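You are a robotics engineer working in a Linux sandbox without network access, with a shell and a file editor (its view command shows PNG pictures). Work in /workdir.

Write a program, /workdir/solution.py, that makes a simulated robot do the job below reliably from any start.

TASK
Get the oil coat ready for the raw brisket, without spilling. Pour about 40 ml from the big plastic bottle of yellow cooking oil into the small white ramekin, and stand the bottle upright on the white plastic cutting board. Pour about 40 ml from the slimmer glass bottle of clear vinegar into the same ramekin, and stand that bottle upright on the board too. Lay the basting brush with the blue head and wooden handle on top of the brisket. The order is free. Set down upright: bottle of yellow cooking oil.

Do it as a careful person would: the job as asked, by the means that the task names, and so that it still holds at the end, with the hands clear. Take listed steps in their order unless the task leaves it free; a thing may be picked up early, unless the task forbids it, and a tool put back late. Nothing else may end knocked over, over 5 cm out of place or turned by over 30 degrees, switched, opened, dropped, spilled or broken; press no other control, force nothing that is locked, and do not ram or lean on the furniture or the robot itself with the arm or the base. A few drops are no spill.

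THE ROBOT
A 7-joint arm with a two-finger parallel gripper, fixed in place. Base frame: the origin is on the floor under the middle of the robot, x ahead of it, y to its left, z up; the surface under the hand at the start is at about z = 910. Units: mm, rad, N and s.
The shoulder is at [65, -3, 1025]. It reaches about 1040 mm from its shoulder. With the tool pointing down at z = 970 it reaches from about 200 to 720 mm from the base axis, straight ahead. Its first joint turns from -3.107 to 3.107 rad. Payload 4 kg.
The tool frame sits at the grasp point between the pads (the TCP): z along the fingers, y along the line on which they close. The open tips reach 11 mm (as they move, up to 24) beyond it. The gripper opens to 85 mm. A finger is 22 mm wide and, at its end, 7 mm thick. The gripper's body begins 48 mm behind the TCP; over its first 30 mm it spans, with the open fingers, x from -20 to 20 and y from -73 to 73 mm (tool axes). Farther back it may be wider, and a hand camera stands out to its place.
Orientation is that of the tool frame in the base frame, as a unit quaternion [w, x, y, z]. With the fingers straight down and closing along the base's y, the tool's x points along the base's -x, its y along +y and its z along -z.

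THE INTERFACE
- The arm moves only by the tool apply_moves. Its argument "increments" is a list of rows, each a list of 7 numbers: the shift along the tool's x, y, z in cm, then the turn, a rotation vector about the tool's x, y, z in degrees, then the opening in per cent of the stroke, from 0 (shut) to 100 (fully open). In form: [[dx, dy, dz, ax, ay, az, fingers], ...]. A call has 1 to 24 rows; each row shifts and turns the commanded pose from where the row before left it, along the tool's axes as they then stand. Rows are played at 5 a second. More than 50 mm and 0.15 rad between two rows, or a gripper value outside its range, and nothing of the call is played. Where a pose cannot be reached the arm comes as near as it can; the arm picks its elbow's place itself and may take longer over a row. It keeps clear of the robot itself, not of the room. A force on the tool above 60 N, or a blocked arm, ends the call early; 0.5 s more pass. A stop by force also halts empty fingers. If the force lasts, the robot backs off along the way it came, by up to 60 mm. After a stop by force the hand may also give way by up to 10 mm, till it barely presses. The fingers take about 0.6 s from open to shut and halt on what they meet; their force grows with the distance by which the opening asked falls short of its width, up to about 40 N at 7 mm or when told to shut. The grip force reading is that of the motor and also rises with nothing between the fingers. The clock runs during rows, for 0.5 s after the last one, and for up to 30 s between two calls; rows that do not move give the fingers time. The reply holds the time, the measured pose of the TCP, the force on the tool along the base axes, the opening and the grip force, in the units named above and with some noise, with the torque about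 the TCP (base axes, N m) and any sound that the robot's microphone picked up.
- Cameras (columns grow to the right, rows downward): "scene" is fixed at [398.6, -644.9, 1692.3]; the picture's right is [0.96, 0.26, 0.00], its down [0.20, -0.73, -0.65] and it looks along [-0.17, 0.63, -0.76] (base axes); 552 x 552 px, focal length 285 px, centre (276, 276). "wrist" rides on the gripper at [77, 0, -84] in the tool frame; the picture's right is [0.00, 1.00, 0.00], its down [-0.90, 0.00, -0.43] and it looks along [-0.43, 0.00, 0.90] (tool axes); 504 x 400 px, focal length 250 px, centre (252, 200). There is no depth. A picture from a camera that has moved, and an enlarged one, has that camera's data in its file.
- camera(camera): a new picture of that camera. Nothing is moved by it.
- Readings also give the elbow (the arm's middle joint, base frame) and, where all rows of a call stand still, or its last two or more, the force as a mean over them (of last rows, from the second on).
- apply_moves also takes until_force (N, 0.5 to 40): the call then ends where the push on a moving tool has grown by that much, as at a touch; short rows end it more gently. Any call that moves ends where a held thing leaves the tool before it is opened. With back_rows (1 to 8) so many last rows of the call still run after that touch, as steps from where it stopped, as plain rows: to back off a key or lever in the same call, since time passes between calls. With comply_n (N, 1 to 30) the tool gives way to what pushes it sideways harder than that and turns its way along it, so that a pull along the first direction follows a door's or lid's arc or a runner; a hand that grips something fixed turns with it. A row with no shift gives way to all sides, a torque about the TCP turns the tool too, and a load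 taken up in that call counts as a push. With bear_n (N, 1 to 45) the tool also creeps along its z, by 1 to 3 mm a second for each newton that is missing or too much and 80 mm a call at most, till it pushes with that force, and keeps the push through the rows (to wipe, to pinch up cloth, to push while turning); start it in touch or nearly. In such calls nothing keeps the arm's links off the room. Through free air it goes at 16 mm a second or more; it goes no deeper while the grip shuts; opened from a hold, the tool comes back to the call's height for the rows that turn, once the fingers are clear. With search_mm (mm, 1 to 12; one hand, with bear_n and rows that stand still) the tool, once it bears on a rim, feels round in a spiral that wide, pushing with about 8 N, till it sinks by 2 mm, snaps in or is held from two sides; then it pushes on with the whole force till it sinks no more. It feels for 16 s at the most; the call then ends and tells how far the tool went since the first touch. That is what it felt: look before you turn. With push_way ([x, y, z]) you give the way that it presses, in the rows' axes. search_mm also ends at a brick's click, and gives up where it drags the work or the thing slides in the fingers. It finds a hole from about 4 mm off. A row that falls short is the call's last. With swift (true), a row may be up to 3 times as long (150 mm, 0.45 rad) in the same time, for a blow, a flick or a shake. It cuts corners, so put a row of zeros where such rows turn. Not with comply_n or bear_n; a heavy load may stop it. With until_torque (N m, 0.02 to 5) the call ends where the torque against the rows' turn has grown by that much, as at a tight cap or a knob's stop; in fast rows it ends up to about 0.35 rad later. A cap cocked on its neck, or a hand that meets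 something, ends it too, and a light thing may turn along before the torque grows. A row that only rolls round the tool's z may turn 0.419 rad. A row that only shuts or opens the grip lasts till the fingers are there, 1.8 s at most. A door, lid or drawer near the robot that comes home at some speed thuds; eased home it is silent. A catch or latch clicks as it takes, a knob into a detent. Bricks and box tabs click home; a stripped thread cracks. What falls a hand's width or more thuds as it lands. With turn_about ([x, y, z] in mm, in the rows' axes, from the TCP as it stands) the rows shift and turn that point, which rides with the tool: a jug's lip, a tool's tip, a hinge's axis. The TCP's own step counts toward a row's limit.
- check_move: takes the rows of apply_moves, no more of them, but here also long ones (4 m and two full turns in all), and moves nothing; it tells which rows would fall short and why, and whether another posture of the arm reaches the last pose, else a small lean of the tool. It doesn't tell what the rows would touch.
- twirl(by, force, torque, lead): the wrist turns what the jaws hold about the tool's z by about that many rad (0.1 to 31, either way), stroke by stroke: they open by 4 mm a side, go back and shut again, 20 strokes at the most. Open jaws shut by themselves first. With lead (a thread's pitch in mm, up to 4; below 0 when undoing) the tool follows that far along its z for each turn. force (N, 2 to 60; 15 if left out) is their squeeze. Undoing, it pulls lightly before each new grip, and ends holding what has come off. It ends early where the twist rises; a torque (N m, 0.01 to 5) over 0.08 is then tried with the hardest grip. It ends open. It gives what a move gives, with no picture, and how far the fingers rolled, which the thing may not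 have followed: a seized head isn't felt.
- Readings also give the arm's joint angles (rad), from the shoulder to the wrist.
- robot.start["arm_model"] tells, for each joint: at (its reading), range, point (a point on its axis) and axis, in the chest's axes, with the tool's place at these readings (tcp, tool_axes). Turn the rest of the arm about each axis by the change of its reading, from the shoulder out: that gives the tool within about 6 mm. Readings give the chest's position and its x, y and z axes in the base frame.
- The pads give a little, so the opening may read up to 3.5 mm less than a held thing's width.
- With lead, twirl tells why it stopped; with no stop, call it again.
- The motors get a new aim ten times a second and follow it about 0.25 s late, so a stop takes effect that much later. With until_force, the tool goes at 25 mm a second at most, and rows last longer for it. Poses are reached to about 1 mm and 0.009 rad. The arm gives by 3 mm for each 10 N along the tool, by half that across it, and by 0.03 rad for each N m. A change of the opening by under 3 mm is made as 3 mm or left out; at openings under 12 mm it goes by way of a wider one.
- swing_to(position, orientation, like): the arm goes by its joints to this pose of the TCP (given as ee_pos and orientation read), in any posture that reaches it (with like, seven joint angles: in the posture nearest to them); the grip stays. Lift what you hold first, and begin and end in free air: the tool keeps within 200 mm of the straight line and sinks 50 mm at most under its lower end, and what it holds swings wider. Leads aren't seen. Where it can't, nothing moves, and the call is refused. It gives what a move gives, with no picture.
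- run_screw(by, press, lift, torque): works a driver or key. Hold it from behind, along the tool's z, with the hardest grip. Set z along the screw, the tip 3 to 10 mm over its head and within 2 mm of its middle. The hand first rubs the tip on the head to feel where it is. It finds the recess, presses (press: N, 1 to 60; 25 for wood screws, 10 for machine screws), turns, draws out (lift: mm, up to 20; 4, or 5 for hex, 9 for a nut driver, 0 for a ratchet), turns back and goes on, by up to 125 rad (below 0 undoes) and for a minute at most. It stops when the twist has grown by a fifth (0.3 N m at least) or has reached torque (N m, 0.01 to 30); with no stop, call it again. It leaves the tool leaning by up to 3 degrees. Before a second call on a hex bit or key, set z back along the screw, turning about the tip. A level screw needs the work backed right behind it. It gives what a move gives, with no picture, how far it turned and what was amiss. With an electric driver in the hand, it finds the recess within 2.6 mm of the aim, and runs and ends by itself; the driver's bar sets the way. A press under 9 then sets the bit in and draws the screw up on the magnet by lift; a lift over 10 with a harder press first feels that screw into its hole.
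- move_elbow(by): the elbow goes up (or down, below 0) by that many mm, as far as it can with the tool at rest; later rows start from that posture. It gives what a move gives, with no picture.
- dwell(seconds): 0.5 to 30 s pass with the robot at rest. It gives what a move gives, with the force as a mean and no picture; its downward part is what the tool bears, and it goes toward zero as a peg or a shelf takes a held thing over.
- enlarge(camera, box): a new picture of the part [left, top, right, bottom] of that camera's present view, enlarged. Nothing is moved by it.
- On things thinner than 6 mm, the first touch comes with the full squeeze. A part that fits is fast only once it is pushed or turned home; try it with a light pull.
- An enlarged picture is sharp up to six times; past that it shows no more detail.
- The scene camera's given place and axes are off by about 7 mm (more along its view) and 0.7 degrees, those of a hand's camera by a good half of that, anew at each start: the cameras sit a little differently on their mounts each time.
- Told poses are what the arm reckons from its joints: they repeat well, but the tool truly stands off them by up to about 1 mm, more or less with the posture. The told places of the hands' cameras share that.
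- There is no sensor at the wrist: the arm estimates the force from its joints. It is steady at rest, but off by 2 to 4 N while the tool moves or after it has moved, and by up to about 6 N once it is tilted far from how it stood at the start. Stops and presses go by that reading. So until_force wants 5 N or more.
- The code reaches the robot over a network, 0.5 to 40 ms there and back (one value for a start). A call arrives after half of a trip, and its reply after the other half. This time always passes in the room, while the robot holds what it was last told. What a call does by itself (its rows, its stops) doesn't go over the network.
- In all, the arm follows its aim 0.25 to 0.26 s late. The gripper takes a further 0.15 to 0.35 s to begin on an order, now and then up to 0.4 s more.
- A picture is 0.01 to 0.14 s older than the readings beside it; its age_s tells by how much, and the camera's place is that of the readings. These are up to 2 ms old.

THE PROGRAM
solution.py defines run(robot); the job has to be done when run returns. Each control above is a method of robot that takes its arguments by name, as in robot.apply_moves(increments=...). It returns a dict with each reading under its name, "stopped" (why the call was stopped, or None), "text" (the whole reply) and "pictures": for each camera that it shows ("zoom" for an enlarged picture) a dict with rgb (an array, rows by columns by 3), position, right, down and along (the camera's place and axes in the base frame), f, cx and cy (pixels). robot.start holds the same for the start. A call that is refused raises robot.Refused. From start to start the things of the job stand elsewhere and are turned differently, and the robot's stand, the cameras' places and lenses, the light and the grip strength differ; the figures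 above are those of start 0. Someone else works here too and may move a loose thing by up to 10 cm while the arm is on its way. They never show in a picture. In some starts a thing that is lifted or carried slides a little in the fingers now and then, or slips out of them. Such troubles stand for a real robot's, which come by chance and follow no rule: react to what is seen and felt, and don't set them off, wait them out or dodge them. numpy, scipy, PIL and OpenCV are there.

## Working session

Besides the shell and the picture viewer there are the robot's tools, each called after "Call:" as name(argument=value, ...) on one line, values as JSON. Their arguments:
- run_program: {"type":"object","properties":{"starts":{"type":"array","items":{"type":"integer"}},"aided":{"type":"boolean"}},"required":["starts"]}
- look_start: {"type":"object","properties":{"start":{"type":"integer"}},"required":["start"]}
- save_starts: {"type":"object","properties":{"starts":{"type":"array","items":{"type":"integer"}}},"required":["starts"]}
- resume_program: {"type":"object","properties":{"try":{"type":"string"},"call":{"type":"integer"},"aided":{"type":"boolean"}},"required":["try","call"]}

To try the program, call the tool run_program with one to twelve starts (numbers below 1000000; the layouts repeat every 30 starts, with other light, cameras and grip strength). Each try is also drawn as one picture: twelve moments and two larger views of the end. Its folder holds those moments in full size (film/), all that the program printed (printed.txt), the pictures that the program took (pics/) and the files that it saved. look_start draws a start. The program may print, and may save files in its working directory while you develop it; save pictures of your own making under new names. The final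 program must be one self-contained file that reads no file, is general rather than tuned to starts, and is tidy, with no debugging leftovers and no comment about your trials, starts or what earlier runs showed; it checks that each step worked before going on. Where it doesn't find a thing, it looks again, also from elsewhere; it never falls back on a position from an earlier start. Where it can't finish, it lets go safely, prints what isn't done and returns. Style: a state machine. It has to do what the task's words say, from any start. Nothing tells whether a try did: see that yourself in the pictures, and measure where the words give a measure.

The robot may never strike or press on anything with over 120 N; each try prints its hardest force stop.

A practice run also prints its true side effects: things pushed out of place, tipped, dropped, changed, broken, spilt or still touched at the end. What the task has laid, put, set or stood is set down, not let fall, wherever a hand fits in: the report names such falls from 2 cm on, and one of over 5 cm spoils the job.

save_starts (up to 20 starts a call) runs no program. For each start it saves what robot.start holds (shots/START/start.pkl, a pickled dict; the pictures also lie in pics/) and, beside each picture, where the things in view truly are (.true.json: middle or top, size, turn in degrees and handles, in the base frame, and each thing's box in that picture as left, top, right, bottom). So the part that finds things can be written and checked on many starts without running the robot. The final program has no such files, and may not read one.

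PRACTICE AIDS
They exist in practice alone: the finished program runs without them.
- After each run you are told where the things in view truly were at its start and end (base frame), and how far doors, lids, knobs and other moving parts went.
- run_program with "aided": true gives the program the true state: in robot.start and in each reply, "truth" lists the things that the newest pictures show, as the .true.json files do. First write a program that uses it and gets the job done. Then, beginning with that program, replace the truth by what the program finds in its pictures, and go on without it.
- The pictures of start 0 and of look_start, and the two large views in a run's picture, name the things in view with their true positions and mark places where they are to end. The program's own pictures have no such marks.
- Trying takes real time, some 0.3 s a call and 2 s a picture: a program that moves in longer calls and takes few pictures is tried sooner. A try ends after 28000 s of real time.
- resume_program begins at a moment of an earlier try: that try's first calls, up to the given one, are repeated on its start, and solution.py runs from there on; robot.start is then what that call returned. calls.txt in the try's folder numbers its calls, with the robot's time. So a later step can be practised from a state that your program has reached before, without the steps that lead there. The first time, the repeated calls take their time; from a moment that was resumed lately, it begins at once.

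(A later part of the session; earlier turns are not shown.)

```bash
cd /workdir; cat src/b_plan.py
```

```text
# ---------------------------------------------------------------- the robot's shape and the room

class Kinematics:
    """The arm as shoulder, elbow and wrist; its inverse keeps the elbow up."""

    def __init__(self, start):
        model = start["arm_model"]
        points = np.array(model["point"] + [model["tcp"]]) + start["chest position"]
        self.shoulder = np.array([points[0, 0], points[0, 1], points[1, 2]])
        self.upper, self.fore, self.hand = np.linalg.norm(points[[3, 5, 7]] - points[[1, 3, 5]], axis=1)
        self.low, self.high = np.array(model["range"]).T

    def forward(self, q):
        """TCP, tool axes and elbow for rows of joint angles."""
        upper = turn(2, q[:, 0]) @ turn(1, q[:, 1])
        fore = upper @ turn(2, -q[:, 2]) @ turn(1, q[:, 3])
        axes = fore @ turn(2, -q[:, 4]) @ turn(1, q[:, 5]) @ turn(2, np.pi - q[:, 6])
        elbow = self.shoulder + self.upper * upper[:, :, 2]
        return elbow + self.fore * fore[:, :, 2] + self.hand * axes[:, :, 2], axes, elbow

    def inverse(self, tcp, axes, bend):
        """Joint angles for poses, with the wrist bent down (1) or up (-1). Out of reach gives a straight elbow."""
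        reach = tcp - self.hand * axes[:, :, 2] - self.shoulder
        span = np.linalg.norm(reach, axis=1)
        q = np.zeros((len(reach), 7))
        q[:, 0] = np.arctan2(reach[:, 1], reach[:, 0])
        q[:, 3] = np.arccos(np.clip((span ** 2 - self.upper ** 2 - self.fore ** 2) / (2 * self.upper * self.fore), -1, 1))
        q[:, 1] = np.arccos(reach[:, 2] / span) - np.arctan2(self.fore * np.sin(q[:, 3]),
                                                             self.upper + self.fore * np.cos(q[:, 3]))
        rest = (turn(2, q[:, 0]) @ turn(1, q[:, 1] + q[:, 3])).transpose(0, 2, 1) @ axes @ turn(2, np.pi)
        q[:, 5] = bend * np.arccos(np.clip(rest[:, 2, 2], -1, 1))
        q[:, 4] = -np.arctan2(bend * rest[:, 1, 2], bend * rest[:, 0, 2])
        q[:, 6] = -np.arctan2(bend * rest[:, 2, 1], -bend * rest[:, 2, 0])
        return q

    def slack(self, q):
        """How far the nearest joint is from its end, or the elbow from being stretched."""
        return np.minimum(np.minimum(q - self.low, self.high - q).min(1), q[:, 3] - 0.25)


def hand_spheres(gap):
    """Spheres (x, y, z, radius; tool frame) round the wrist, the gripper and its cameras."""
    half = gap / 2
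    spheres = [(0, 0, z, 46) for z in (-310, -265, -220, -175, -130)] + [(0, 0, -88, 40), (77, 0, -92, 27)]
    for side in (-1, 1):
        spheres += [(58, side * 25, -160, 28), (0, side * (36 + half / 5), -72, 28),
                    (0, side * (20 + half * 0.8), -38, 19), (0, side * (half + 6), -12, 14),
                    (0, side * (half + 3), 12 - half / 4, 12)]
    return np.array(spheres, float)


@dataclass
class Hold:
    """A bottle held from the side. Where it leans in the fingers, it does so about their lower edges."""
    PIVOT = 22.0
    bottle: Bottle
    ring: np.ndarray        # the middle of its ring in the tool frame
    bias: np.ndarray        # how far off the camera saw the ring while the bottle still stood

    @classmethod
    def planned(cls, bottle):
        return cls(bottle, np.array([bottle.ring_height - bottle.grip_height, 0.0, bottle.grip_short]), np.zeros(3))

    def axis(self):
        return unit([self.ring[0] + self.PIVOT, self.ring[1], 0.0])

    def point(self, height):
        return self.ring + (height - self.bottle.ring_height) * self.axis()

    def spheres(self):
        """Spheres round the hand and the bottle, wherever it may sag."""
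        bottle, radius = self.bottle, self.bottle.tiers[0][0]
        spheres = [(8, y, z, 8) for y, z, _ in circle((0, 0), radius - 8, 0, 10)]
        for height in np.arange(radius, bottle.height, 30.0):
            spheres.append((height, 0, 0, next(r for r, top in bottle.tiers if top - r / 2 > height or top == bottle.height)))
        spheres = np.array(spheres, float)
        spheres[:, 0] += self.point(0)[0]
        sag = np.outer(np.minimum(spheres[:, 0], 0), [0, np.radians(bottle.sag), 0, 0])
        return np.vstack([hand_spheres(bottle.grip_width), spheres + sag, spheres - sag])


class Room:
    """What the arm has to keep clear of: the counter, a height map of the clutter, and the job's things."""
    CELL = 10.0
    CORNER = np.array([-400.0, -900.0, COUNTER])
    SHAPE = (150, 200, 52)
    MAST = np.array([[-58.0, 168.0, 700.0], [-50.0, 168.0, 1800.0]])
    HEAD = np.array([[-20.0, 168.0, 1520.0], [-20.0, 168.0, 1700.0]])

    def __init__(self, kinematics):
        self.kin = kinematics
        self.things = {}
        self.set_clutter(np.zeros(self.SHAPE[:2]))

    def set_clutter(self, heights):
        self.heights = heights
        solid = np.arange(self.SHAPE[2]) * self.CELL < np.maximum(heights + self.CELL / 2, 1)[:, :, None]
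        self.field = ndimage.distance_transform_edt(~solid).astype(np.float32) * self.CELL

    def set_thing(self, name, foot, tiers):
        self.things[name] = [(foot[0], foot[1], radius, foot[2] + top) for radius, top in tiers]

    def distance(self, points, without=()):
        index = np.moveaxis((points - self.CORNER) / self.CELL, -1, 0)
        out = ndimage.map_coordinates(self.field, index, order=1, mode="nearest")
        for name, tiers in self.things.items():
            if name not in without:
                off = np.hypot(points[..., 0] - tiers[0][0], points[..., 1] - tiers[0][1])
                for _, _, radius, top in tiers:
                    out = np.minimum(out, np.hypot(np.maximum(off - radius, 0), np.maximum(points[..., 2] - top, 0)))
        return out

    def clearance(self, q, spheres, without=()):
        """The least gap round the arm and the given tool spheres in each posture; negative at a joint's end."""
        kin = self.kin
        tcp, axes, elbow = kin.forward(q)
        wrist = tcp - kin.hand * axes[:, :, 2]
        share = np.linspace(0.15, 1, 6)[None, :, None]
        links = np.concatenate([kin.shoulder + share * (elbow - kin.shoulder)[:, None],
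                                elbow[:, None] + share * (wrist - elbow)[:, None]], 1)
        tool = tcp[:, None] + spheres[:, :3] @ axes.transpose(0, 2, 1)
        points = np.concatenate([links, tool], 1)
        radii = np.concatenate([np.full(links.shape[1], 48.0), spheres[:, 3]])
        gap = np.minimum(self.distance(points, without), segment_distance(points, *self.MAST) - 32)
        gap = (np.minimum(gap, segment_distance(points, *self.HEAD) - 95) - radii).min(1)
        own = np.minimum(segment_distance(tool, kin.shoulder - 300 * UP, kin.shoulder),
                         segment_distance(tool, kin.shoulder, elbow[:, None]))
        gap = np.minimum(gap, (own - 52 - spheres[:, 3]).min(1))
        return np.minimum(gap, 400 * (kin.slack(q) - 0.05))


# ---------------------------------------------------------------- planning

def between(a, b, scale, step=15.0):
    """States on the straight line from a to b, about a step apart."""
    count = max(2, int(np.linalg.norm((b - a) * scale) / step) + 2)
    return a + np.linspace(0, 1, count)[:, None] * (b - a)


def find_route(start, goal, vias, clearance, scale, margin):
    """The shortest chain of straight legs over the vias that keeps the margin, or as much of it as its ends allow."""
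    ends = clearance(np.array([start, goal]))
    nodes = np.vstack([start, goal, vias[clearance(vias) > margin + 5]])
    cost = np.linalg.norm((nodes[:, None] - nodes[None]) * scale, axis=2) + 40.0
    checked = set()
    for _ in range(400):
        _, before = csgraph.dijkstra(cost, indices=0, return_predecessors=True)
        if before[1] < 0:
            return None
        chain = [1]
        while chain[-1] != 0:
            chain.append(before[chain[-1]])
        for leg in zip(chain, chain[1:]):
            if leg in checked:
                continue
            states = between(nodes[leg[0]], nodes[leg[1]], scale)
            near = [end - 2 + 0.1 * np.maximum(np.linalg.norm((states - node) * scale, axis=1) - 30, 0)
                    for end, node in zip(ends, nodes)]
            if np.any(clearance(states) < np.minimum(margin, np.minimum(*near))):
                cost[leg] = cost[leg[::-1]] = np.inf
                break
            checked.add(leg)
        else:
            return nodes[chain[::-1]]
    return None


def poses_of(states):
    """TCPs and tool axes for rows of hand states (x, y, z, azimuth, pitch, roll)."""
    return states[:, :3], hand_axes(*states[:, 3:].T)


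def raised(state, height):
    return state + [0, 0, height, 0, 0, 0]


@dataclass
class Pour:
    """A way of tipping a bottle over the ramekin by rolling the hand."""
    THROW = 10.0            # how far the stream lands beyond the lip
    hold: Hold
    target: np.ndarray      # the ramekin's middle
    azimuth: float
    pitch: float
    side: int
    height: float           # of the TCP over the counter

    def angles(self, tilts_deg):
        roll = np.arccos(np.cos(np.radians(np.atleast_1d(tilts_deg))) / np.cos(self.pitch))
        return np.column_stack(np.broadcast_arrays(self.azimuth, self.pitch, self.side * roll))

    def states(self, tilts_deg):
        """Hand states for the bottle's tilts. The TCP stays put, except where the foot has to clear the counter."""
        hold, bottle = self.hold, self.hold.bottle
        axes = hand_axes(*self.angles(bottle.usual_tilt)[0])
        forward = heading(np.arctan2(axes[1, 0], axes[0, 0]))
        tcp = self.target - axes @ hold.point(bottle.height) - self.THROW * forward
        tilt = np.radians(np.atleast_1d(tilts_deg) - bottle.sag)
        hang = -hold.point(0)[0] * np.cos(tilt) + bottle.tiers[0][0] * np.sin(tilt)
        z = COUNTER + np.maximum(self.height, hang + self.height - 75)
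        return np.column_stack([np.full(len(z), tcp[0]), np.full(len(z), tcp[1]), z, self.angles(tilts_deg)])

    def entry(self):
        """The state from which the hand sees the ramekin before it comes down to it."""
        return raised(self.states(self.hold.bottle.ready_tilt)[0], 25.0)


class Planner:
    """Chooses grips, pours and standing places, and the routes between them."""
    JOINT_SCALE = np.array([600.0, 600.0, 400.0, 500.0, 250.0, 300.0, 100.0])
    STATE_SCALE = np.array([1.0, 1.0, 1.0, 250.0, 300.0, 250.0])
    AZIMUTHS = np.radians(np.arange(-150.0, 200.0, 5.0))
    BACK_OFF = 95.0
    LIFT = 30.0
    RISE = 60.0
    HOVER = 130.0

    def __init__(self, kinematics, room):
        self.kin, self.room = kinematics, room
        self.random = np.random.default_rng(0)

    def side_joints(self, states):
        return self.kin.inverse(*poses_of(np.atleast_2d(states)), -1)

    def side_clearance(self, states, spheres, without=()):
        """Clearance of states with the wrist bent up, which also shun its singular, straight posture."""
        q = self.side_joints(states.reshape(-1, 6))
        gap = np.minimum(self.room.clearance(q, spheres, without), 400 * (-q[:, 5] - 0.1))
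        return gap.reshape(states.shape[:-1])

    def swing_route(self, start, goal, spheres, without=()):
        """Postures to swing through."""
        for margin, count in ((35.0, 0), (35.0, 150), (20.0, 250), (10.0, 400)):
            blend = self.random.uniform(0, 1, (count, 1)).round() * 0.8 + self.random.uniform(0, 0.2, (count, 1))
            vias = start + blend * (goal - start) + self.random.normal(0, 0.3, (count, 7)) * [1, 1, 0.2, 1, 1, 1.5, 0.5]
            vias[:, [1, 3]] -= self.random.uniform(0, 0.45, (count, 2))
            route = find_route(start, goal, np.vstack([vias, goal]), lambda q: self.room.clearance(q, spheres, without),
                               self.JOINT_SCALE, margin)
            if route is not None:
                return route
        return None

    def carry_route(self, start, goal, hold):
        """Hand states that bring a bottle from start to goal, tipped no further than at either end."""
        spheres = hold.spheres()
        for margin, count in ((25.0, 0), (25.0, 300), (20.0, 600), (12.0, 900)):
            vias = start + self.random.uniform(0, 1, (count, 1)) * (goal - start)
            vias[:, 4:] = start[4:] + self.random.uniform(-0.3, 1.3, (count, 1)).clip(0, 1) * (goal - start)[4:]
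            vias[:, :4] += self.random.normal(0, 1, (count, 4)) * [90, 90, 0, 0.45] * self.random.uniform(0, 1.4, (count, 1))
            vias[:, 2] += self.random.uniform(0, 1, count) ** 2 * count / 2.5
            route = find_route(start, goal, np.vstack([vias, goal]),
                               lambda states: self.side_clearance(states, spheres, [hold.bottle.name]),
                               self.STATE_SCALE, margin)
            if route is not None:
                return route
        return None

    def approach(self, bottle, foot, azimuth):
        """Level-hand states: a look from above, the stand-off, halfway, round the bottle, and down to the grip."""
        grip = np.array([*(foot + bottle.grip_height * UP - bottle.grip_short * heading(azimuth)), azimuth, 0.0, 0.0])
        over = raised(grip, bottle.come_down)
        back = self.BACK_OFF * np.array([*heading(azimuth), 0, 0, 0])
        look = raised(grip - back, bottle.height + 40 - bottle.grip_height)
        return np.array([look, over - back, over - back / 2, over, grip])

    def grip_clearance(self, bottle, foot):
        """For each azimuth, the room for the open hand to come to a standing bottle and lift it."""
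        states = np.array([self.approach(bottle, foot, azimuth) for azimuth in self.AZIMUTHS])
        states = np.concatenate([states, (states[:, :1] + states[:, 1:2]) / 2, raised(states[:, -1:], self.RISE)], 1)
        return self.side_clearance(states, hand_spheres(STROKE), [bottle.name]).min(1)

    def pour_clearance(self, pours):
        hold, bottle = pours[0].hold, pours[0].hold.bottle
        tilts = np.linspace(bottle.ready_tilt, bottle.usual_tilt + 10, 6)
        states = np.array([np.vstack([pour.entry(), pour.states(tilts)]) for pour in pours])
        return self.side_clearance(states, hold.spheres(), [bottle.name]).min(1)

    def pours(self, hold, target):
        """(cost, pour) for the ways of pouring that have room."""
        found = []
        for pitch_deg, pitch_cost in hold.bottle.pitches:
            pours = [Pour(hold, target, azimuth, np.radians(pitch_deg), side, height)
                     for azimuth, side, height in product(self.AZIMUTHS, (-1, 1), (100.0, 112.0, 124.0))]
            found += [(30 / (gap - 2) + (pour.height - 100) / 20 + pitch_cost, pour)
                      for pour, gap in zip(pours, self.pour_clearance(pours)) if gap > 6]
        return found

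    @staticmethod
    def travel(joints, other):
        """A cost for going from some postures to others."""
        return 0.6 * np.abs(joints - other)[..., [0, 4]].sum(-1)

    def pour_route(self, start, pours):
        """The best of the pours that can be reached from a hand state, and the route to it."""
        entries = np.array([pour.entry() for _, pour in pours]).reshape(-1, 6)
        costs = np.array([cost for cost, _ in pours]) + self.travel(self.side_joints(entries), self.side_joints(start))
        for _ in range(4):
            if not np.any(costs < np.inf):
                break
            index = costs.argmin()
            pour = pours[index][1]
            route = self.carry_route(start, entries[index], pour.hold)
            if route is not None:
                return pour, route
            costs[np.linalg.norm(entries[:, 3:] - entries[index, 3:], axis=1) < 0.25] = np.inf
        return None, None

    def grip(self, bottle, foot, faces, target):
        """The azimuth to take a bottle from: with room round the hand, square to flat faces, and near a good pour."""
        gaps = self.grip_clearance(bottle, foot)
        lifted = np.array([raised(self.approach(bottle, foot, azimuth)[-1], self.LIFT) for azimuth in self.AZIMUTHS])
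        costs = np.where(gaps > 10, 40 / np.maximum(gaps, 1), np.inf)
        if faces is not None:
            askew = np.abs(wrap(self.AZIMUTHS - faces, np.pi / 2))
            costs += np.where(askew < 0.24, (askew / 0.12) ** 2, np.inf)
        if target is None:
            return self.AZIMUTHS[costs.argmin()] if costs.min() < np.inf else None
        pours = self.pours(Hold.planned(bottle), target)
        if pours:
            entries = self.side_joints(np.array([pour.entry() for _, pour in pours]))
            costs += (self.travel(self.side_joints(lifted)[:, None], entries) + [cost for cost, _ in pours]).min(1)
            for index in np.argsort(costs)[:6]:
                if costs[index] < np.inf and self.pour_route(lifted[index], pours)[0] is not None:
                    return self.AZIMUTHS[index]
        return None

    def stand_route(self, start, hold, spots):
        """The best of the (cost, foot) spots at which the hand can let go and back off, and the route to over it."""
        options, bottle = [], hold.bottle
        for cost, foot in spots:
            gaps = self.grip_clearance(bottle, foot)
            goals = np.array([[*foot[:2], foot[2] - hold.point(0)[0] + self.LIFT, azimuth, 0, 0] for azimuth in self.AZIMUTHS])
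            costs = cost + 60 / np.maximum(gaps, 1) + self.travel(self.side_joints(goals), self.side_joints(start))
            fits = (gaps > 10) & (self.side_clearance(goals, hold.spheres(), [bottle.name]) > 10)
            options += [(costs[index], foot, goals[index]) for index in np.flatnonzero(fits)]
        for _, foot, goal in sorted(options, key=lambda option: option[0])[:60:6]:
            route = self.carry_route(start, goal, hold)
            if route is not None:
                return foot, route
        return None, None

    def top_joints(self, tcp, axes):
        """Postures, with the wrist bent down, on the way from hovering over a pose to the pose itself."""
        tcps = tcp - np.linspace(self.HOVER, 0, 5)[:, None] * axes[:, 2]
        return self.kin.inverse(tcps, np.array([axes] * 5), 1)

    def top_cost(self, tcp, axes):
        """A cost for coming down to a pose with the finger tips near a surface."""
        spheres = hand_spheres(STROKE / 2)
        joints = self.top_joints(tcp, axes)
        gap = self.room.clearance(joints, spheres[spheres[:, 2] < -50]).min()
        return 40 / gap if gap > 8 and np.ptp(joints, axis=0).max() < 1 else np.inf

    def brush_grip(self, brush, support, board):
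        """The TCP and tool axes that take the brush by its handle, leaning no more than the reach demands."""
        options = []
        for along, flip, pitch_deg, lean_deg in product((-20, -5, -40, -60), (0, np.pi), (90, 75, 105, 60, 120, 48),
                                                        (0, -8, 8, -15, 15)):
            pitch, lean = np.radians([pitch_deg, lean_deg])
            axes = turn(2, brush[2] + flip) @ turn(0, lean) @ hand_axes(0.0, pitch)
            tips = np.array([*brush[:2], support]) + along * heading(brush[2])
            dip = 11 * abs(axes[2, 0]) + 16 * abs(axes[2, 1])
            tcp = tips + dip * UP - TIP_REACH * axes[:, 2]
            corners = tips + np.array(list(product((-16, 16), (-28, 28), (0,)))) @ turn(2, brush[2]).T
            astride = np.any(on_board(board, corners[:, :2]) != on_board(board, tips[:2]))
            cost = abs(along + 20) / 40 + ((pitch_deg - 90) / 25) ** 2 + abs(lean_deg) / 5 + 5 * astride
            options.append((cost + self.top_cost(tcp, axes), tcp, axes))
        cost, tcp, axes = min(options, key=lambda option: option[0])
        return (tcp, axes) if cost < np.inf else None

    def brush_lay(self, grip, brush, support, brisket, top, joints):
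        """The TCP and tool axes that put the brush in the same grip on the middle of the brisket, best along it."""
        options = []
        for flip, askew in product((0, np.pi), np.radians([0, -15, 15, -30, 30, -50, 50, 90])):
            spin = turn(2, brisket[2] + flip + askew - brush[2])
            tcp, axes = [*brisket[:2], top] + spin @ (grip[0] - [*brush[:2], support]), spin @ grip[1]
            winding = 0.2 * np.abs(self.top_joints(tcp, axes)[0] - joints).max()
            options.append((3 * askew ** 2 + winding + self.top_cost(tcp, axes), tcp, axes))
        cost, tcp, axes = min(options, key=lambda option: option[0])
        return (tcp, axes) if cost < np.inf else None
```

```bash
cd /workdir; cat src/c_arm.py src/d_view.py
```

```text
# ---------------------------------------------------------------- moving

class Lost(Trouble):
    """The held thing has left the fingers."""


class Slid(Trouble):
    """The held bottle sits badly in the fingers."""


class Arm:
    """Sends moves to the robot, keeps the commanded pose, and raises Trouble where a move does not arrive."""

    def __init__(self, robot, kinematics):
        self.robot, self.kin = robot, kinematics
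        self.opening = 100.0
        self.note(robot.start)
        self.aim = self.tcp, self.axes

    def note(self, reply):
        self.time, self.gap = reply["t"], reply["finger_gap"]
        self.tcp, self.joints = np.array(reply["ee_pos"], float), np.array(reply["joint angles"], float)
        self.axes = Rotation.from_quat(np.roll(reply["orientation"], -1)).as_matrix()
        self.force = np.array(reply.get("mean force", reply["force"]), float)
        return reply

    def state(self):
        """The commanded pose as a hand state, its azimuth unwound as the first joint is."""
        tcp, axes = self.aim
        azimuth = self.joints[0] + wrap(np.arctan2(axes[1, 2], axes[0, 2]) - self.joints[0])
        return np.array([*tcp, azimuth, -np.arcsin(axes[2, 2]), np.arctan2(-axes[2, 1], axes[2, 0])])

    def play(self, poses, **options):
        """One row to each pose. Tells whether a touch that was asked for has ended the move."""
        rows, (tcp, axes) = [], self.aim
        for next_tcp, next_axes in poses:
            spin = Rotation.from_matrix(axes.T @ next_axes).as_rotvec(degrees=True)
            rows.append([*map(float, axes.T @ (next_tcp - tcp) / 10), *map(float, spin), self.opening])
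            tcp, axes = next_tcp, next_axes
        reply = self.note(self.robot.apply_moves(increments=rows, **options))
        short = any("out of reach" in key for key in reply)
        self.aim = (self.tcp, self.axes) if reply["stopped"] or short else (tcp, axes)
        self.check(reply["stopped"], touch_wanted="until_force" in options)
        if short:
            raise Trouble("a pose was out of reach")
        return bool(reply["stopped"])

    @staticmethod
    def check(stopped, touch_wanted=False):
        if stopped and "left the tool" in stopped:
            raise Lost("the held thing left the fingers")
        if stopped and not touch_wanted:
            raise Trouble(f"a move was stopped: {stopped}")

    def glide(self, states, step=25.0, **options):
        """Along a chain of hand states, easing in and out."""
        length = np.r_[0, np.cumsum(np.linalg.norm(np.diff(states, axis=0) * Planner.STATE_SCALE, axis=1) + 1e-6)]
        calls = int(length[-1] / (20 * step)) + 1
        count = int(length[-1] / calls / step) + (3 if length[-1] > step else 1)
        speed = np.minimum(1, np.minimum(np.arange(count) + 1, count - np.arange(count)) / 2.5)
        for call in range(calls):
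            at = length[-1] * (call + np.cumsum(speed) / speed.sum()) / calls
            path = np.column_stack([np.interp(at, length, column) for column in states.T])
            if self.play(zip(*poses_of(path)), **options):
                return True
        return False

    def line(self, tcp, axes, step=20.0, **options):
        """Straight to a pose."""
        start, start_axes = self.aim
        spin = Rotation.from_matrix(start_axes.T @ axes).as_rotvec()
        count = int(max(np.linalg.norm(tcp - start) / step, np.linalg.norm(spin) / 0.1)) + 1
        poses = [(start + share * (tcp - start), start_axes @ Rotation.from_rotvec(share * spin).as_matrix())
                 for share in np.arange(1, count + 1) / count]
        return any(self.play(poses[first:first + 24], **options) for first in range(0, count, 24))

    def shift(self, by, step=20.0, **options):
        return self.line(self.aim[0] + by, self.aim[1], step, **options)

    def swing(self, joints):
        """To a posture, by the joints; in halves where the robot will not go there at once."""
        tcp, axes, _ = self.kin.forward(joints[None])
        orientation = np.roll(Rotation.from_matrix(axes[0]).as_quat(), 1)
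        try:
            reply = self.robot.swing_to(position=tcp[0].tolist(), orientation=orientation.tolist(), like=joints.tolist())
        except self.robot.Refused:
            if np.abs(joints - self.joints).max() < 0.4:
                raise Trouble("a swing was refused") from None
            self.swing((self.joints + joints) / 2)
            return self.swing(joints)
        self.note(reply)
        self.aim = (self.tcp, self.axes) if reply["stopped"] else (tcp[0], axes[0])
        self.check(reply["stopped"])

    def fingers(self, opening):
        self.opening = float(opening)
        self.play([self.aim] * 3)

    def rest(self, seconds):
        self.note(self.robot.dwell(seconds=seconds))
# ---------------------------------------------------------------- pictures

class View:
    """A picture with its camera. The mount is a correction (shift, rotation vector) in the camera's own axes."""

    def __init__(self, picture, mount=np.zeros(6), balance=np.ones(3)):
        self.picture = picture
        self.rgb = (np.asarray(picture["rgb"]) * balance).astype(np.float32)
        self.size = np.array(self.rgb.shape[1::-1])
        self.f, self.centre = picture["f"], np.array([picture["cx"], picture["cy"]])
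        self.valid = np.ones(self.rgb.shape[:2], np.float32)
        self.set_mount(mount)

    def set_mount(self, mount):
        told = np.array([self.picture[key] for key in ("right", "down", "along")], float)
        self.position = self.picture["position"] + mount[:3] @ told
        self.axes = Rotation.from_rotvec(mount[3:]).as_matrix() @ told

    def depth(self, points):
        return (points - self.position) @ self.axes[2]

    def project(self, points):
        local = (points - self.position) @ self.axes.T
        return self.centre + self.f * local[..., :2] / np.maximum(local[..., 2:], 1e-3)

    def rays(self, pixels):
        flat = (pixels - self.centre) / self.f
        return flat @ self.axes[:2] + self.axes[2]

    def on_plane(self, pixels, z):
        rays = self.rays(pixels)
        return self.position + rays * ((z - self.position[2]) / rays[..., 2:])

    def homography(self, z):
        """Maps (x, y, 1) on a level plane to array indices (column, row, 1) in the picture."""
        lens = np.array([[self.f, 0, self.centre[0] - 0.5], [0, self.f, self.centre[1] - 0.5], [0, 0, 1]])
        return lens @ self.axes @ np.column_stack([np.eye(3)[:, :2], z * UP - self.position])

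    def sample(self, image, pixels):
        """An image's values at a grid of pixels; NaN outside the picture and on the fingers."""
        at = np.clip(pixels - 0.5, -9999, 9999).astype(np.float32)
        values = cv2.remap(image, at, None, cv2.INTER_LINEAR, borderMode=cv2.BORDER_REPLICATE)
        values[cv2.remap(self.valid, at, None, cv2.INTER_LINEAR) < 0.99] = np.nan
        return values


def outline_edges(view, image, points, reach):
    """Where the image drops across the outline of a convex shape: (model points as blends, normals, found pixels)."""
    pixels = view.project(points)
    hull = cv2.convexHull(pixels.astype(np.float32), returnPoints=False)[:, 0]
    ends = np.column_stack([hull, np.roll(hull, -1)])
    sides = pixels[ends[:, 1]] - pixels[ends[:, 0]]
    lengths = np.linalg.norm(sides, axis=1) + 1e-9
    run = np.cumsum(lengths)
    at = np.linspace(0, run[-1], int(min(run[-1], 6000)), endpoint=False)
    side = np.searchsorted(run, at)
    share = 1 - (run[side] - at) / lengths[side]
    places = pixels[ends[side, 0]] + share[:, None] * sides[side]
    inside = np.flatnonzero(np.all((places > 0) & (places < view.size), axis=1))
    chosen = np.r_[0, inside[::len(inside) // 160 + 1]]
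    at, side, share = at[chosen], side[chosen], share[chosen]
    blend = np.zeros((len(at), len(points)))
    blend[np.arange(len(at)), ends[side, 0]], blend[np.arange(len(at)), ends[side, 1]] = 1 - share, share
    normals = sides[side, ::-1] * [1, -1] / lengths[side, None]
    scale = view.f / view.depth(blend @ points)
    offsets = np.maximum(reach * scale, 2.5)[:, None] * np.linspace(-1, 1, 41)
    grid = (blend @ pixels)[:, None] + offsets[..., None] * normals[:, None]
    drop = -ndimage.gaussian_filter1d(view.sample(image, grid), 1.5, axis=1, order=1, mode="nearest")
    seen = np.isfinite(drop[:, 20])
    drop = np.nan_to_num(drop)
    best = drop.argmax(1)
    height = drop.max(1) * 4 * np.maximum(1, 1 / (offsets[:, 1] - offsets[:, 0]) / 1.5)
    peak = np.maximum(drop - 0.6 * drop.max(1, keepdims=True), 0) * (np.abs(np.arange(41) - best[:, None]) <= 5) + 1e-12
    found = (grid * peak[..., None]).sum(1) / peak.sum(1)[:, None]
    return blend[seen], (normals / scale[:, None])[seen], found[seen], height[seen]


def fit_outlines(model, guess, spread, reaches, contrast):
    """Adjusts a model till the outlines of its convex shapes lie on the images' edges.

    model(params) gives a list of (view, image, the shape's points). Returns the parameters, and the share
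    of the visible outlines along which an edge agrees.
    """
    params, agree = np.array(guess, float), 0.0
    for reach in reaches:
        edges, visible = {}, 0
        for index, (view, image, points) in enumerate(model(params)):
            if view.depth(points).min() > 15:
                *parts, height = outline_edges(view, image, points, reach)
                visible += len(height)
                if np.any(height > contrast):
                    edges[index] = [part[height > contrast] for part in parts]
        if sum(len(blend) for blend, _, _ in edges.values()) < 20:
            return params, 0.0

        def misses(trial):
            sights = model(trial)
            return np.concatenate([((blend @ sights[index][0].project(sights[index][2]) - found) * normals).sum(1)
                                   for index, (blend, normals, found) in edges.items()])

        def cost(trial):
            miss = misses(trial) / (0.1 * reach + 0.2)
            return np.r_[np.sign(miss) * np.sqrt(np.log1p(miss ** 2)), (trial - guess) / spread]

        params = optimize.least_squares(cost, params, x_scale=spread, max_nfev=15).x
        agree = (np.abs(misses(params)) < 0.5 * reach).sum() / visible
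    return params, agree
```

```bash
cd /workdir; cat src/e_find.py
```

```text
# ---------------------------------------------------------------- finding things

def hide_fingers(view):
    """Marks where the open gripper may stand in a wrist picture as not valid."""
    outline = np.array([(74, 20), (125, 20), (190, 90), (300, 140), (300, 300), (0, 300), (0, 135), (102, 135),
                        (100, 115), (74, 80)])
    for side in (-1, 1):
        cv2.fillPoly(view.valid, [(view.centre + outline * [side, 1] * view.f / 250).astype(np.int32)], 0)
    return view


def white_balance(views):
    """Channel gains that make the bright, colourless things (board, ramekin, paper) a light grey."""
    pixels = np.concatenate([view.rgb[::3, ::3][view.valid[::3, ::3] > 0] for view in views])
    low = pixels.min(1)
    bright = pixels[(low > np.percentile(low, 96)) & (low > 0.75 * pixels.max(1))]
    return 200 / np.median(bright, axis=0)


def ramp(value, low, high):
    return np.clip((value - low) / (high - low), 0, 1)


def lightness(rgb):
    return rgb.min(-1) / 200


def white(rgb):
    return ramp(rgb.min(-1), 70, 130) * ramp(rgb.min(-1) / (rgb.max(-1) + 1), 0.72, 0.85)


def yellow(rgb):
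    red, green, blue = np.moveaxis(rgb, -1, 0)
    return ramp(green - blue, 15, 95) * ramp(green / (red + 1), 0.78, 0.88)


def dark_green(rgb):
    red, green, blue = np.moveaxis(rgb + 8, -1, 0)
    return ramp(green / red, 1.0, 1.25) * ramp(blue / green, 1.15, 0.98) * ramp(green, 170, 120)


def blue(rgb):
    return ramp((rgb[..., 2] - np.maximum(rgb[..., 0], rgb[..., 1])) / (rgb[..., 2] + 30), 0.0, 0.25)


def wood(rgb):
    red, green, blue = np.moveaxis(rgb, -1, 0)
    return ramp(red - blue, 12, 50) * ramp(green / (red + 1), 0.6, 0.7) * ramp(green / (red + 1), 0.93, 0.87)


def meat(rgb):
    red, green, blue = np.moveaxis(rgb, -1, 0)
    return ramp(red - green, 8, 20) * ramp(red - green - 2.5 * (green - blue), -5, 5) * ramp(green / (red + 1), 0.25, 0.35)


def box(length, width, middle=0.0):
    return lambda u, v: (np.abs(u - middle) < length / 2) & (np.abs(v) < width / 2)


def ring(inner, outer):
    return lambda u, v: (np.hypot(u, v) >= inner) & (np.hypot(u, v) < outer)


class Chart:
    """The counter seen from above, put together from several views. Arrays are indexed by x, then y."""

    def __init__(self, views, cell, corner=Room.CORNER[:2], size=np.multiply(Room.SHAPE[:2], Room.CELL)):
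        self.views, self.cell, self.corner = views, cell, np.asarray(corner)
        self.shape = tuple(int(side / cell) for side in size)

    def mean(self, colour, height):
        """A colour score on a level plane, averaged over the views; what only few of them see counts less."""
        grid = np.array([[0, self.cell, self.corner[0]], [self.cell, 0, self.corner[1]], [0, 0, 1]])
        total = 0.0
        for view in self.views:
            layers = np.dstack([colour(view.rgb) * view.valid, view.valid]).astype(np.float32)
            total += cv2.warpPerspective(layers, view.homography(COUNTER + height) @ grid, self.shape[::-1],
                                         flags=cv2.INTER_LINEAR | cv2.WARP_INVERSE_MAP)
        return total[..., 0] / (total[..., 1] + 0.7)

    def places(self):
        return self.corner + self.cell * np.moveaxis(np.indices(self.shape), 0, -1)

    def contrast(self, scores, inside, around, reach, yaw=0.0):
        """At each place, the mean score inside a pattern less that around it."""
        steps = np.arange(-(reach // self.cell), reach // self.cell + 1) * self.cell
        u, v, _ = np.moveaxis(np.stack(np.meshgrid(steps, steps, 0, indexing="ij"), -1)[:, :, 0] @ turn(2, yaw), -1, 0)
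        plus = inside(u, v)
        minus = around(u, v) & ~plus
        return cv2.filter2D(scores, -1, plus / plus.sum() - minus / minus.sum(), borderType=cv2.BORDER_CONSTANT)

    def best(self, match, yaws=(0.0,)):
        """(x, y, yaw) where match(yaw) is highest, and that value."""
        peaks = []
        for yaw in yaws:
            scores = match(yaw)
            peaks.append((scores.max(), *(self.corner + self.cell * np.array(np.unravel_index(scores.argmax(), self.shape))), yaw))
        score, *pose = max(peaks)
        return np.array(pose), score


def rounded_box(x, y, yaw, length, width, corner, heights):
    """Points round a level box with rounded corners, at each of the heights."""
    angles = (np.arange(24) + 0.5) * np.pi / 12
    rim = np.sign(heading(angles)) * [length / 2 - corner, width / 2 - corner, 0] + corner * heading(angles)
    return np.vstack([rim @ turn(2, yaw).T + [x, y, z] for z in heights])


def board_shape(x, y, yaw, bleed):
    return rounded_box(x, y, yaw, BOARD_SIZE[0] + 2 * bleed, BOARD_SIZE[1] + 2 * bleed, 15.0,
                       (COUNTER + 3, COUNTER + BOARD_THICKNESS - 1))


def ramekin_shape(x, y, z, bleed=0.0):
    return np.vstack([circle((x, y), radius + bleed, z + height, 60)
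                      for radius, height in ((44.5, 43), (44, 45), (42.3, 46), (41, 1))])


def find_board(views):
    chart = Chart(views, 6.0)
    scores = chart.mean(white, BOARD_THICKNESS)
    return chart.best(lambda yaw: chart.contrast(scores, box(*BOARD_SIZE), box(*(BOARD_SIZE + 60)), 280, yaw),
                      np.radians(np.arange(0, 180, 3)))


def find_ramekin(views):
    chart = Chart(views, 3.0)
    scores = chart.mean(white, RAMEKIN_HEIGHT - 3)
    return chart.best(lambda _: chart.contrast(scores, ring(35, 44), ring(50, 64), 66))


def calibrate(views, board, ramekin):
    """Fits the wrist camera's mount to the outlines of the board and the ramekin, whose sizes and heights are known."""
    images = [lightness(view.rgb) for view in views]

    def model(params):
        for view in views:
            view.set_mount(params[:6])
        shapes = board_shape(*params[6:9], params[11]), ramekin_shape(*params[9:11], COUNTER, params[12])
        return [(view, image, shape) for view, image in zip(views, images) for shape in shapes]

    spread = np.array([3, 3, 5, 0.005, 0.005, 0.005, 10, 10, 0.05, 10, 10, 1, 1])
    params, agree = fit_outlines(model, np.r_[np.zeros(6), board, ramekin[:2], 1.0, 1.0], spread, (18, 9, 5, 3), 0.1)
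    model(params)
    return params[:6], params[6:9], params[9:11], agree


def best_foot(chart, board, match):
    """The foot on the counter or the board where match(height of the foot) is highest, and that value."""
    scores = np.where(on_board(board, chart.places()), match(BOARD_THICKNESS), match(0.0))
    (x, y, _), score = chart.best(lambda _: scores)
    return np.array([x, y, COUNTER + BOARD_THICKNESS * on_board(board, np.array([x, y]))]), score


def find_vinegar(views, board):
    """The foot of the standing vinegar bottle, by the blue ring on its neck; and how sure it is."""
    chart = Chart(views, 2.5)

    def match(base):
        neck = chart.mean(blue, base + VINEGAR.ring_height)
        return np.minimum(chart.contrast(neck, ring(12, 17), ring(0, 9), 18),
                          chart.contrast(neck, ring(12, 17), ring(20, 28), 30))

    return best_foot(chart, board, match)


def find_oil(views, board):
    """The foot of the standing oil bottle, by the green ring over the yellow oil; and how sure it is."""
    chart = Chart(views, 2.5)

    def match(base):
        neck = chart.contrast(chart.mean(dark_green, base + OIL.ring_height), ring(0, 15), ring(20, 30), 32)
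        return np.minimum(neck, chart.contrast(chart.mean(yellow, base + 22), ring(0, 42), ring(65, 85), 86))

    return best_foot(chart, board, match)


def fit_oil(views, foot):
    """The foot and the turn of the square oil bottle, from the outline of the oil in it."""
    images = [yellow(view.rgb) for view in views]

    def model(params):
        x, y, yaw, width, depth = params
        points = rounded_box(x, y, yaw, width, width, 20.0, (foot[2] + 4, foot[2] + depth))
        return [(view, image, points) for view, image in zip(views, images)]

    fits = [fit_outlines(model, [*foot[:2], yaw, 90.0, 40.0], np.array([4, 4, 0.5, 4, 15]), (14, 7, 4), 0.1)
            for yaw in np.radians([0, 30, 60])]
    x, y, yaw = max(fits, key=lambda fit: fit[1])[0][:3]
    return np.array([x, y, foot[2]]), yaw


def find_brush(chart, height, yaws):
    """(x, y, yaw) of the brush's middle, the yaw pointing to its head; and how sure it is."""
    head, handle = chart.mean(blue, height), chart.mean(wood, height)

    def match(yaw):
        blues = chart.contrast(head, box(54, 32, 74), box(82, 60, 74), 125, yaw)
        woods = chart.contrast(handle, box(150, 14, -29), box(174, 44, -29), 125, yaw)
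        return np.sqrt(np.maximum(blues, 0) * np.maximum(woods, 0))

    return chart.best(match, yaws)


def brush_lies_at(views, place, z):
    """Whether the brush's blue head and its handle show about a place on a raised surface."""
    chart = Chart(views, 2.0, place[:2] - 220, (440, 440))
    brush, score = find_brush(chart, z - COUNTER + 8, np.radians(np.arange(0, 360, 4)))
    return score > 0.2 and np.linalg.norm(brush[:2] - place[:2]) < 60


def find_brisket(views):
    """(x, y, yaw) of the middle and long axis of the brisket's top, and how sure it is."""
    chart = Chart(views, 5.0)
    scores = chart.mean(meat, 38.0)
    (x, y, _), score = chart.best(lambda _: chart.contrast(scores, ring(0, 85), ring(170, 220), 220))
    parts, _ = ndimage.label(ndimage.binary_opening(scores > 0.5 * score, iterations=3))
    places = chart.places()
    near = parts[np.hypot(places[..., 0] - x, places[..., 1] - y) < 40].max()
    if near == 0:
        return np.array([x, y, 0.0]), 0.0
    places = places[ndimage.binary_fill_holes(parts == near)]
    axis = np.linalg.eigh(np.cov(places.T))[1][:, 1]
    return np.array([*places.mean(0), np.arctan2(axis[1], axis[0])]), score


def sweep_heights(view, others):
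    """At half size, the height of what each pixel shows: that of the level plane on which other views agree best."""
    def features(view):
        tone, valid = (cv2.resize(image, None, fx=0.5, fy=0.5, interpolation=cv2.INTER_AREA)
                       for image in (np.log(view.rgb + 12), view.valid))
        return np.dstack([tone - 0.7 * cv2.GaussianBlur(tone, (0, 0), 3), valid])

    halve = np.array([[0.5, 0, -0.25], [0, 0.5, -0.25], [0, 0, 1]])
    above = view.position[2] - COUNTER
    heights = np.r_[-COUNTER, -600, -400, -250, -150, -90, -50, -22, above * (1 - 0.981 ** np.arange(52))]
    own, theirs = features(view), [features(other) for other in others]
    costs = []
    for height in heights:
        back = np.linalg.inv(halve @ view.homography(COUNTER + height))
        best = second = 1.0
        for other, image in zip(others, theirs):
            warped = cv2.warpPerspective(image, halve @ other.homography(COUNTER + height) @ back, own.shape[1::-1],
                                         flags=cv2.INTER_LINEAR | cv2.WARP_INVERSE_MAP)
            unlike = cv2.transform(cv2.absdiff(warped, own), np.array([[1, 1, 1, 30]]) / 3)
            unlike = cv2.GaussianBlur(np.minimum(unlike, 0.15), (0, 0), 1.4)
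            best, second = np.minimum(best, unlike), np.minimum(second, np.maximum(best, unlike))
        costs.append((best + second) / 2 + 0.004 * (abs(height) > 15))
    costs = np.array(costs)
    found, least = heights[costs.argmin(0)], costs.min(0)
    higher = np.where(heights[:, None, None] > np.maximum(found, 0) + 40, costs, 1).min(0)
    dark = cv2.resize(lightness(view.rgb), own.shape[1::-1], interpolation=cv2.INTER_AREA) < 0.4
    sure = (least < 0.13) & (own[..., 3] > 0.99) & (dark | (higher > least + 0.013))
    return np.where(sure, found, np.nan).astype(np.float32)


def map_clutter(views, things, board, shoulder):
    """The height of what stands on each cell of the counter, leaving out the things whose shapes are known."""
    chart = Chart(views, Room.CELL)
    grid = np.array([[0, Room.CELL, chart.corner[0]], [Room.CELL, 0, chart.corner[1]], [0, 0, 1]])
    halve = np.array([[0.5, 0, -0.25], [0, 0.5, -0.25], [0, 0, 1]])
    levels = (np.arange(38) + 0.5) * Room.CELL
    solid = np.zeros((len(levels), *chart.shape))
    for view in views:
        apart = np.array([np.linalg.norm(other.position - view.position) for other in views])
        heights = sweep_heights(view, [views[index] for index in np.argsort(apart) if apart[index] > 60][:6])
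        for tiers in things.values():
            points = np.vstack([circle((x, y), radius + 4, z, 12) for x, y, radius, top in tiers for z in (COUNTER, top)])
            if view.depth(points).min() > 15:
                cv2.fillConvexPoly(heights, cv2.convexHull((view.project(points) / 2).astype(np.int32)), np.nan)
        for votes, level in zip(solid, levels):
            seen = cv2.warpPerspective(heights, halve @ view.homography(COUNTER + level) @ grid, chart.shape[::-1],
                                       flags=cv2.INTER_NEAREST | cv2.WARP_INVERSE_MAP, borderValue=np.nan)
            votes += np.where(seen < level, -1, 1.5 * (seen < level + 45))
    places = chart.places()
    open_air = on_board(board, places) | (np.linalg.norm(places - shoulder[:2], axis=-1) < 260)
    for (x, y, radius, _), *_ in things.values():
        open_air |= np.linalg.norm(places - [x, y], axis=-1) < radius + 25
    solid += np.where(open_air, -1.0, 0.25)
    heights = Room.CELL * np.concatenate([0 * solid[:1], np.cumsum(solid, axis=0)]).argmax(0)
    return ndimage.median_filter(heights, 3)


def surface_height(views, place):
    """The height of a patterned surface about a place: that at which the views' pictures of it are most alike."""
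    patch = np.array([*place[:2], 0.0]) + np.stack(np.meshgrid(*[np.arange(-24.0, 25, 3)] * 2, 0), -1)[:, :, 0]
    images = [cv2.GaussianBlur(view.rgb.mean(2), (0, 0), 0.8) for view in views]
    heights, alike = COUNTER + np.arange(10.0, 90.0), []
    seeing = [(view, image) for view, image in zip(views, images) if all(
        np.isfinite(view.sample(image, view.project(patch + z * UP))).all() for z in heights[[0, -1]])]
    if len(seeing) < 2:
        return None
    for z in heights:
        looks = [view.sample(image, view.project(patch + z * UP)) for view, image in seeing]
        alike.append(np.corrcoef([(look - cv2.GaussianBlur(look, (0, 0), 3)).ravel() for look in looks]).mean())
    return heights[np.argmax(alike)]


# ---------------------------------------------------------------- close looks

def find_ring(view, bottle, centre, axes, normal, reach):
    """The middle of a bottle's ring on a plane through its expected place, or None. The axes have x up the bottle.

    Only the ring's near side is matched, as its top may mirror the light.
    """
    radius, width = bottle.ring_size
    middle, scale = view.project(centre), view.f / view.depth(centre)
    half = int(1.8 * radius * scale)
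    _, across, along = (view.position - centre) @ axes
    angles = np.arctan2(across, along) + np.linspace(-1.4, 2 * np.pi - 1.4, 36, endpoint=False)
    lower, upper = (np.int32(16 * (view.project(centre + (radius * heading(angles)[:, ::-1] + [x, 0, 0]) @ axes.T)
                                   - middle + half)) for x in (-width / 2, width / 2))
    band, whole = np.zeros((2, 2 * half + 1, 2 * half + 1), np.uint8)
    cv2.fillPoly(band, [np.vstack([lower[:17], upper[16::-1]])], 1, shift=4)
    cv2.fillConvexPoly(whole, cv2.convexHull(np.vstack([lower, upper])), 1, shift=4)
    around = cv2.dilate(whole, None, iterations=int(3 * scale)) - whole
    scores = cv2.filter2D((dark_green if bottle is OIL else blue)(view.rgb), -1,
                          band / band.sum() - 1.5 * around / around.sum(), borderType=cv2.BORDER_CONSTANT)
    pixels = np.moveaxis(np.indices(scores.shape)[::-1], 0, -1) + 0.5
    scores[np.linalg.norm(pixels - middle, axis=-1) > reach * scale] = 0
    if scores.max() < 0.15:
        return None
    near = np.linalg.norm(pixels - pixels.reshape(-1, 2)[scores.argmax()], axis=-1) < 6 * scale
    weights = np.maximum(scores - 0.85 * scores.max(), 0) * near
    ray = view.rays(np.tensordot(weights, pixels) / weights.sum())
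    return view.position + ray * ((centre - view.position) @ normal) / (ray @ normal)


def fit_ramekin(view, guess, reaches):
    """The middle of the ramekin's foot near a guess, and how well its outline shows."""
    image = np.log(view.rgb.min(2) + 10)
    return fit_outlines(lambda foot: [(view, image, ramekin_shape(*foot))], guess, np.array([8.0, 8.0, 2.0]), reaches, 0.15)


def inner_wall(view, foot, image, heights):
    """An image's values round the ramekin's inner wall, a row for each height; NaN where it is not seen."""
    wall = foot + RAMEKIN_BORE * heading(np.radians(np.arange(0.0, 360.0, 1.5))) + heights[:, None, None] * UP
    sight = view.position - wall
    at_rim = wall + sight * ((foot[2] + RAMEKIN_HEIGHT - wall[..., 2]) / sight[..., 2])[..., None]
    values = view.sample(image, view.project(wall))
    values[(np.linalg.norm((at_rim - foot)[..., :2], axis=-1) > RAMEKIN_BORE - 1) | (view.depth(wall) < 15)] = np.nan
    return values


def oil_shows(view, foot):
    """Whether a stream or a pool of oil shows in the ramekin."""
    return np.sum(inner_wall(view, foot, yellow(view.rgb), np.arange(1.0, 44.0)) > 0.35) > 15


def wall_profile(view, foot):
    """For heights on the ramekin's inner wall, how much lighter it gets upward, all along what is seen of it."""
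    heights = np.arange(1.0, 36.0, 0.25)
    tone = inner_wall(view, foot, np.log(view.rgb[..., 2] + 5), heights)
    rise = np.ma.masked_invalid(tone[8:] - tone[:-8])
    profile = np.where(rise.count(1) >= 12, np.ma.median(rise, axis=1).filled(0), 0)
    return heights[4:-4], ndimage.gaussian_filter1d(profile, 1.5)


def read_volume(view, foot):
    """The ml in the ramekin, by the height at which the liquid, or else the floor, meets the lighter wall."""
    heights, profile = wall_profile(view, foot)
    weights = np.maximum(profile - 0.6 * profile.max(), 0) * (np.abs(heights - heights[profile.argmax()]) < 2)
    if profile.max() < 0.15:
        return None
    return ML_PER_MM * max(0.0, np.average(heights, weights=weights) - RAMEKIN_FLOOR)
```

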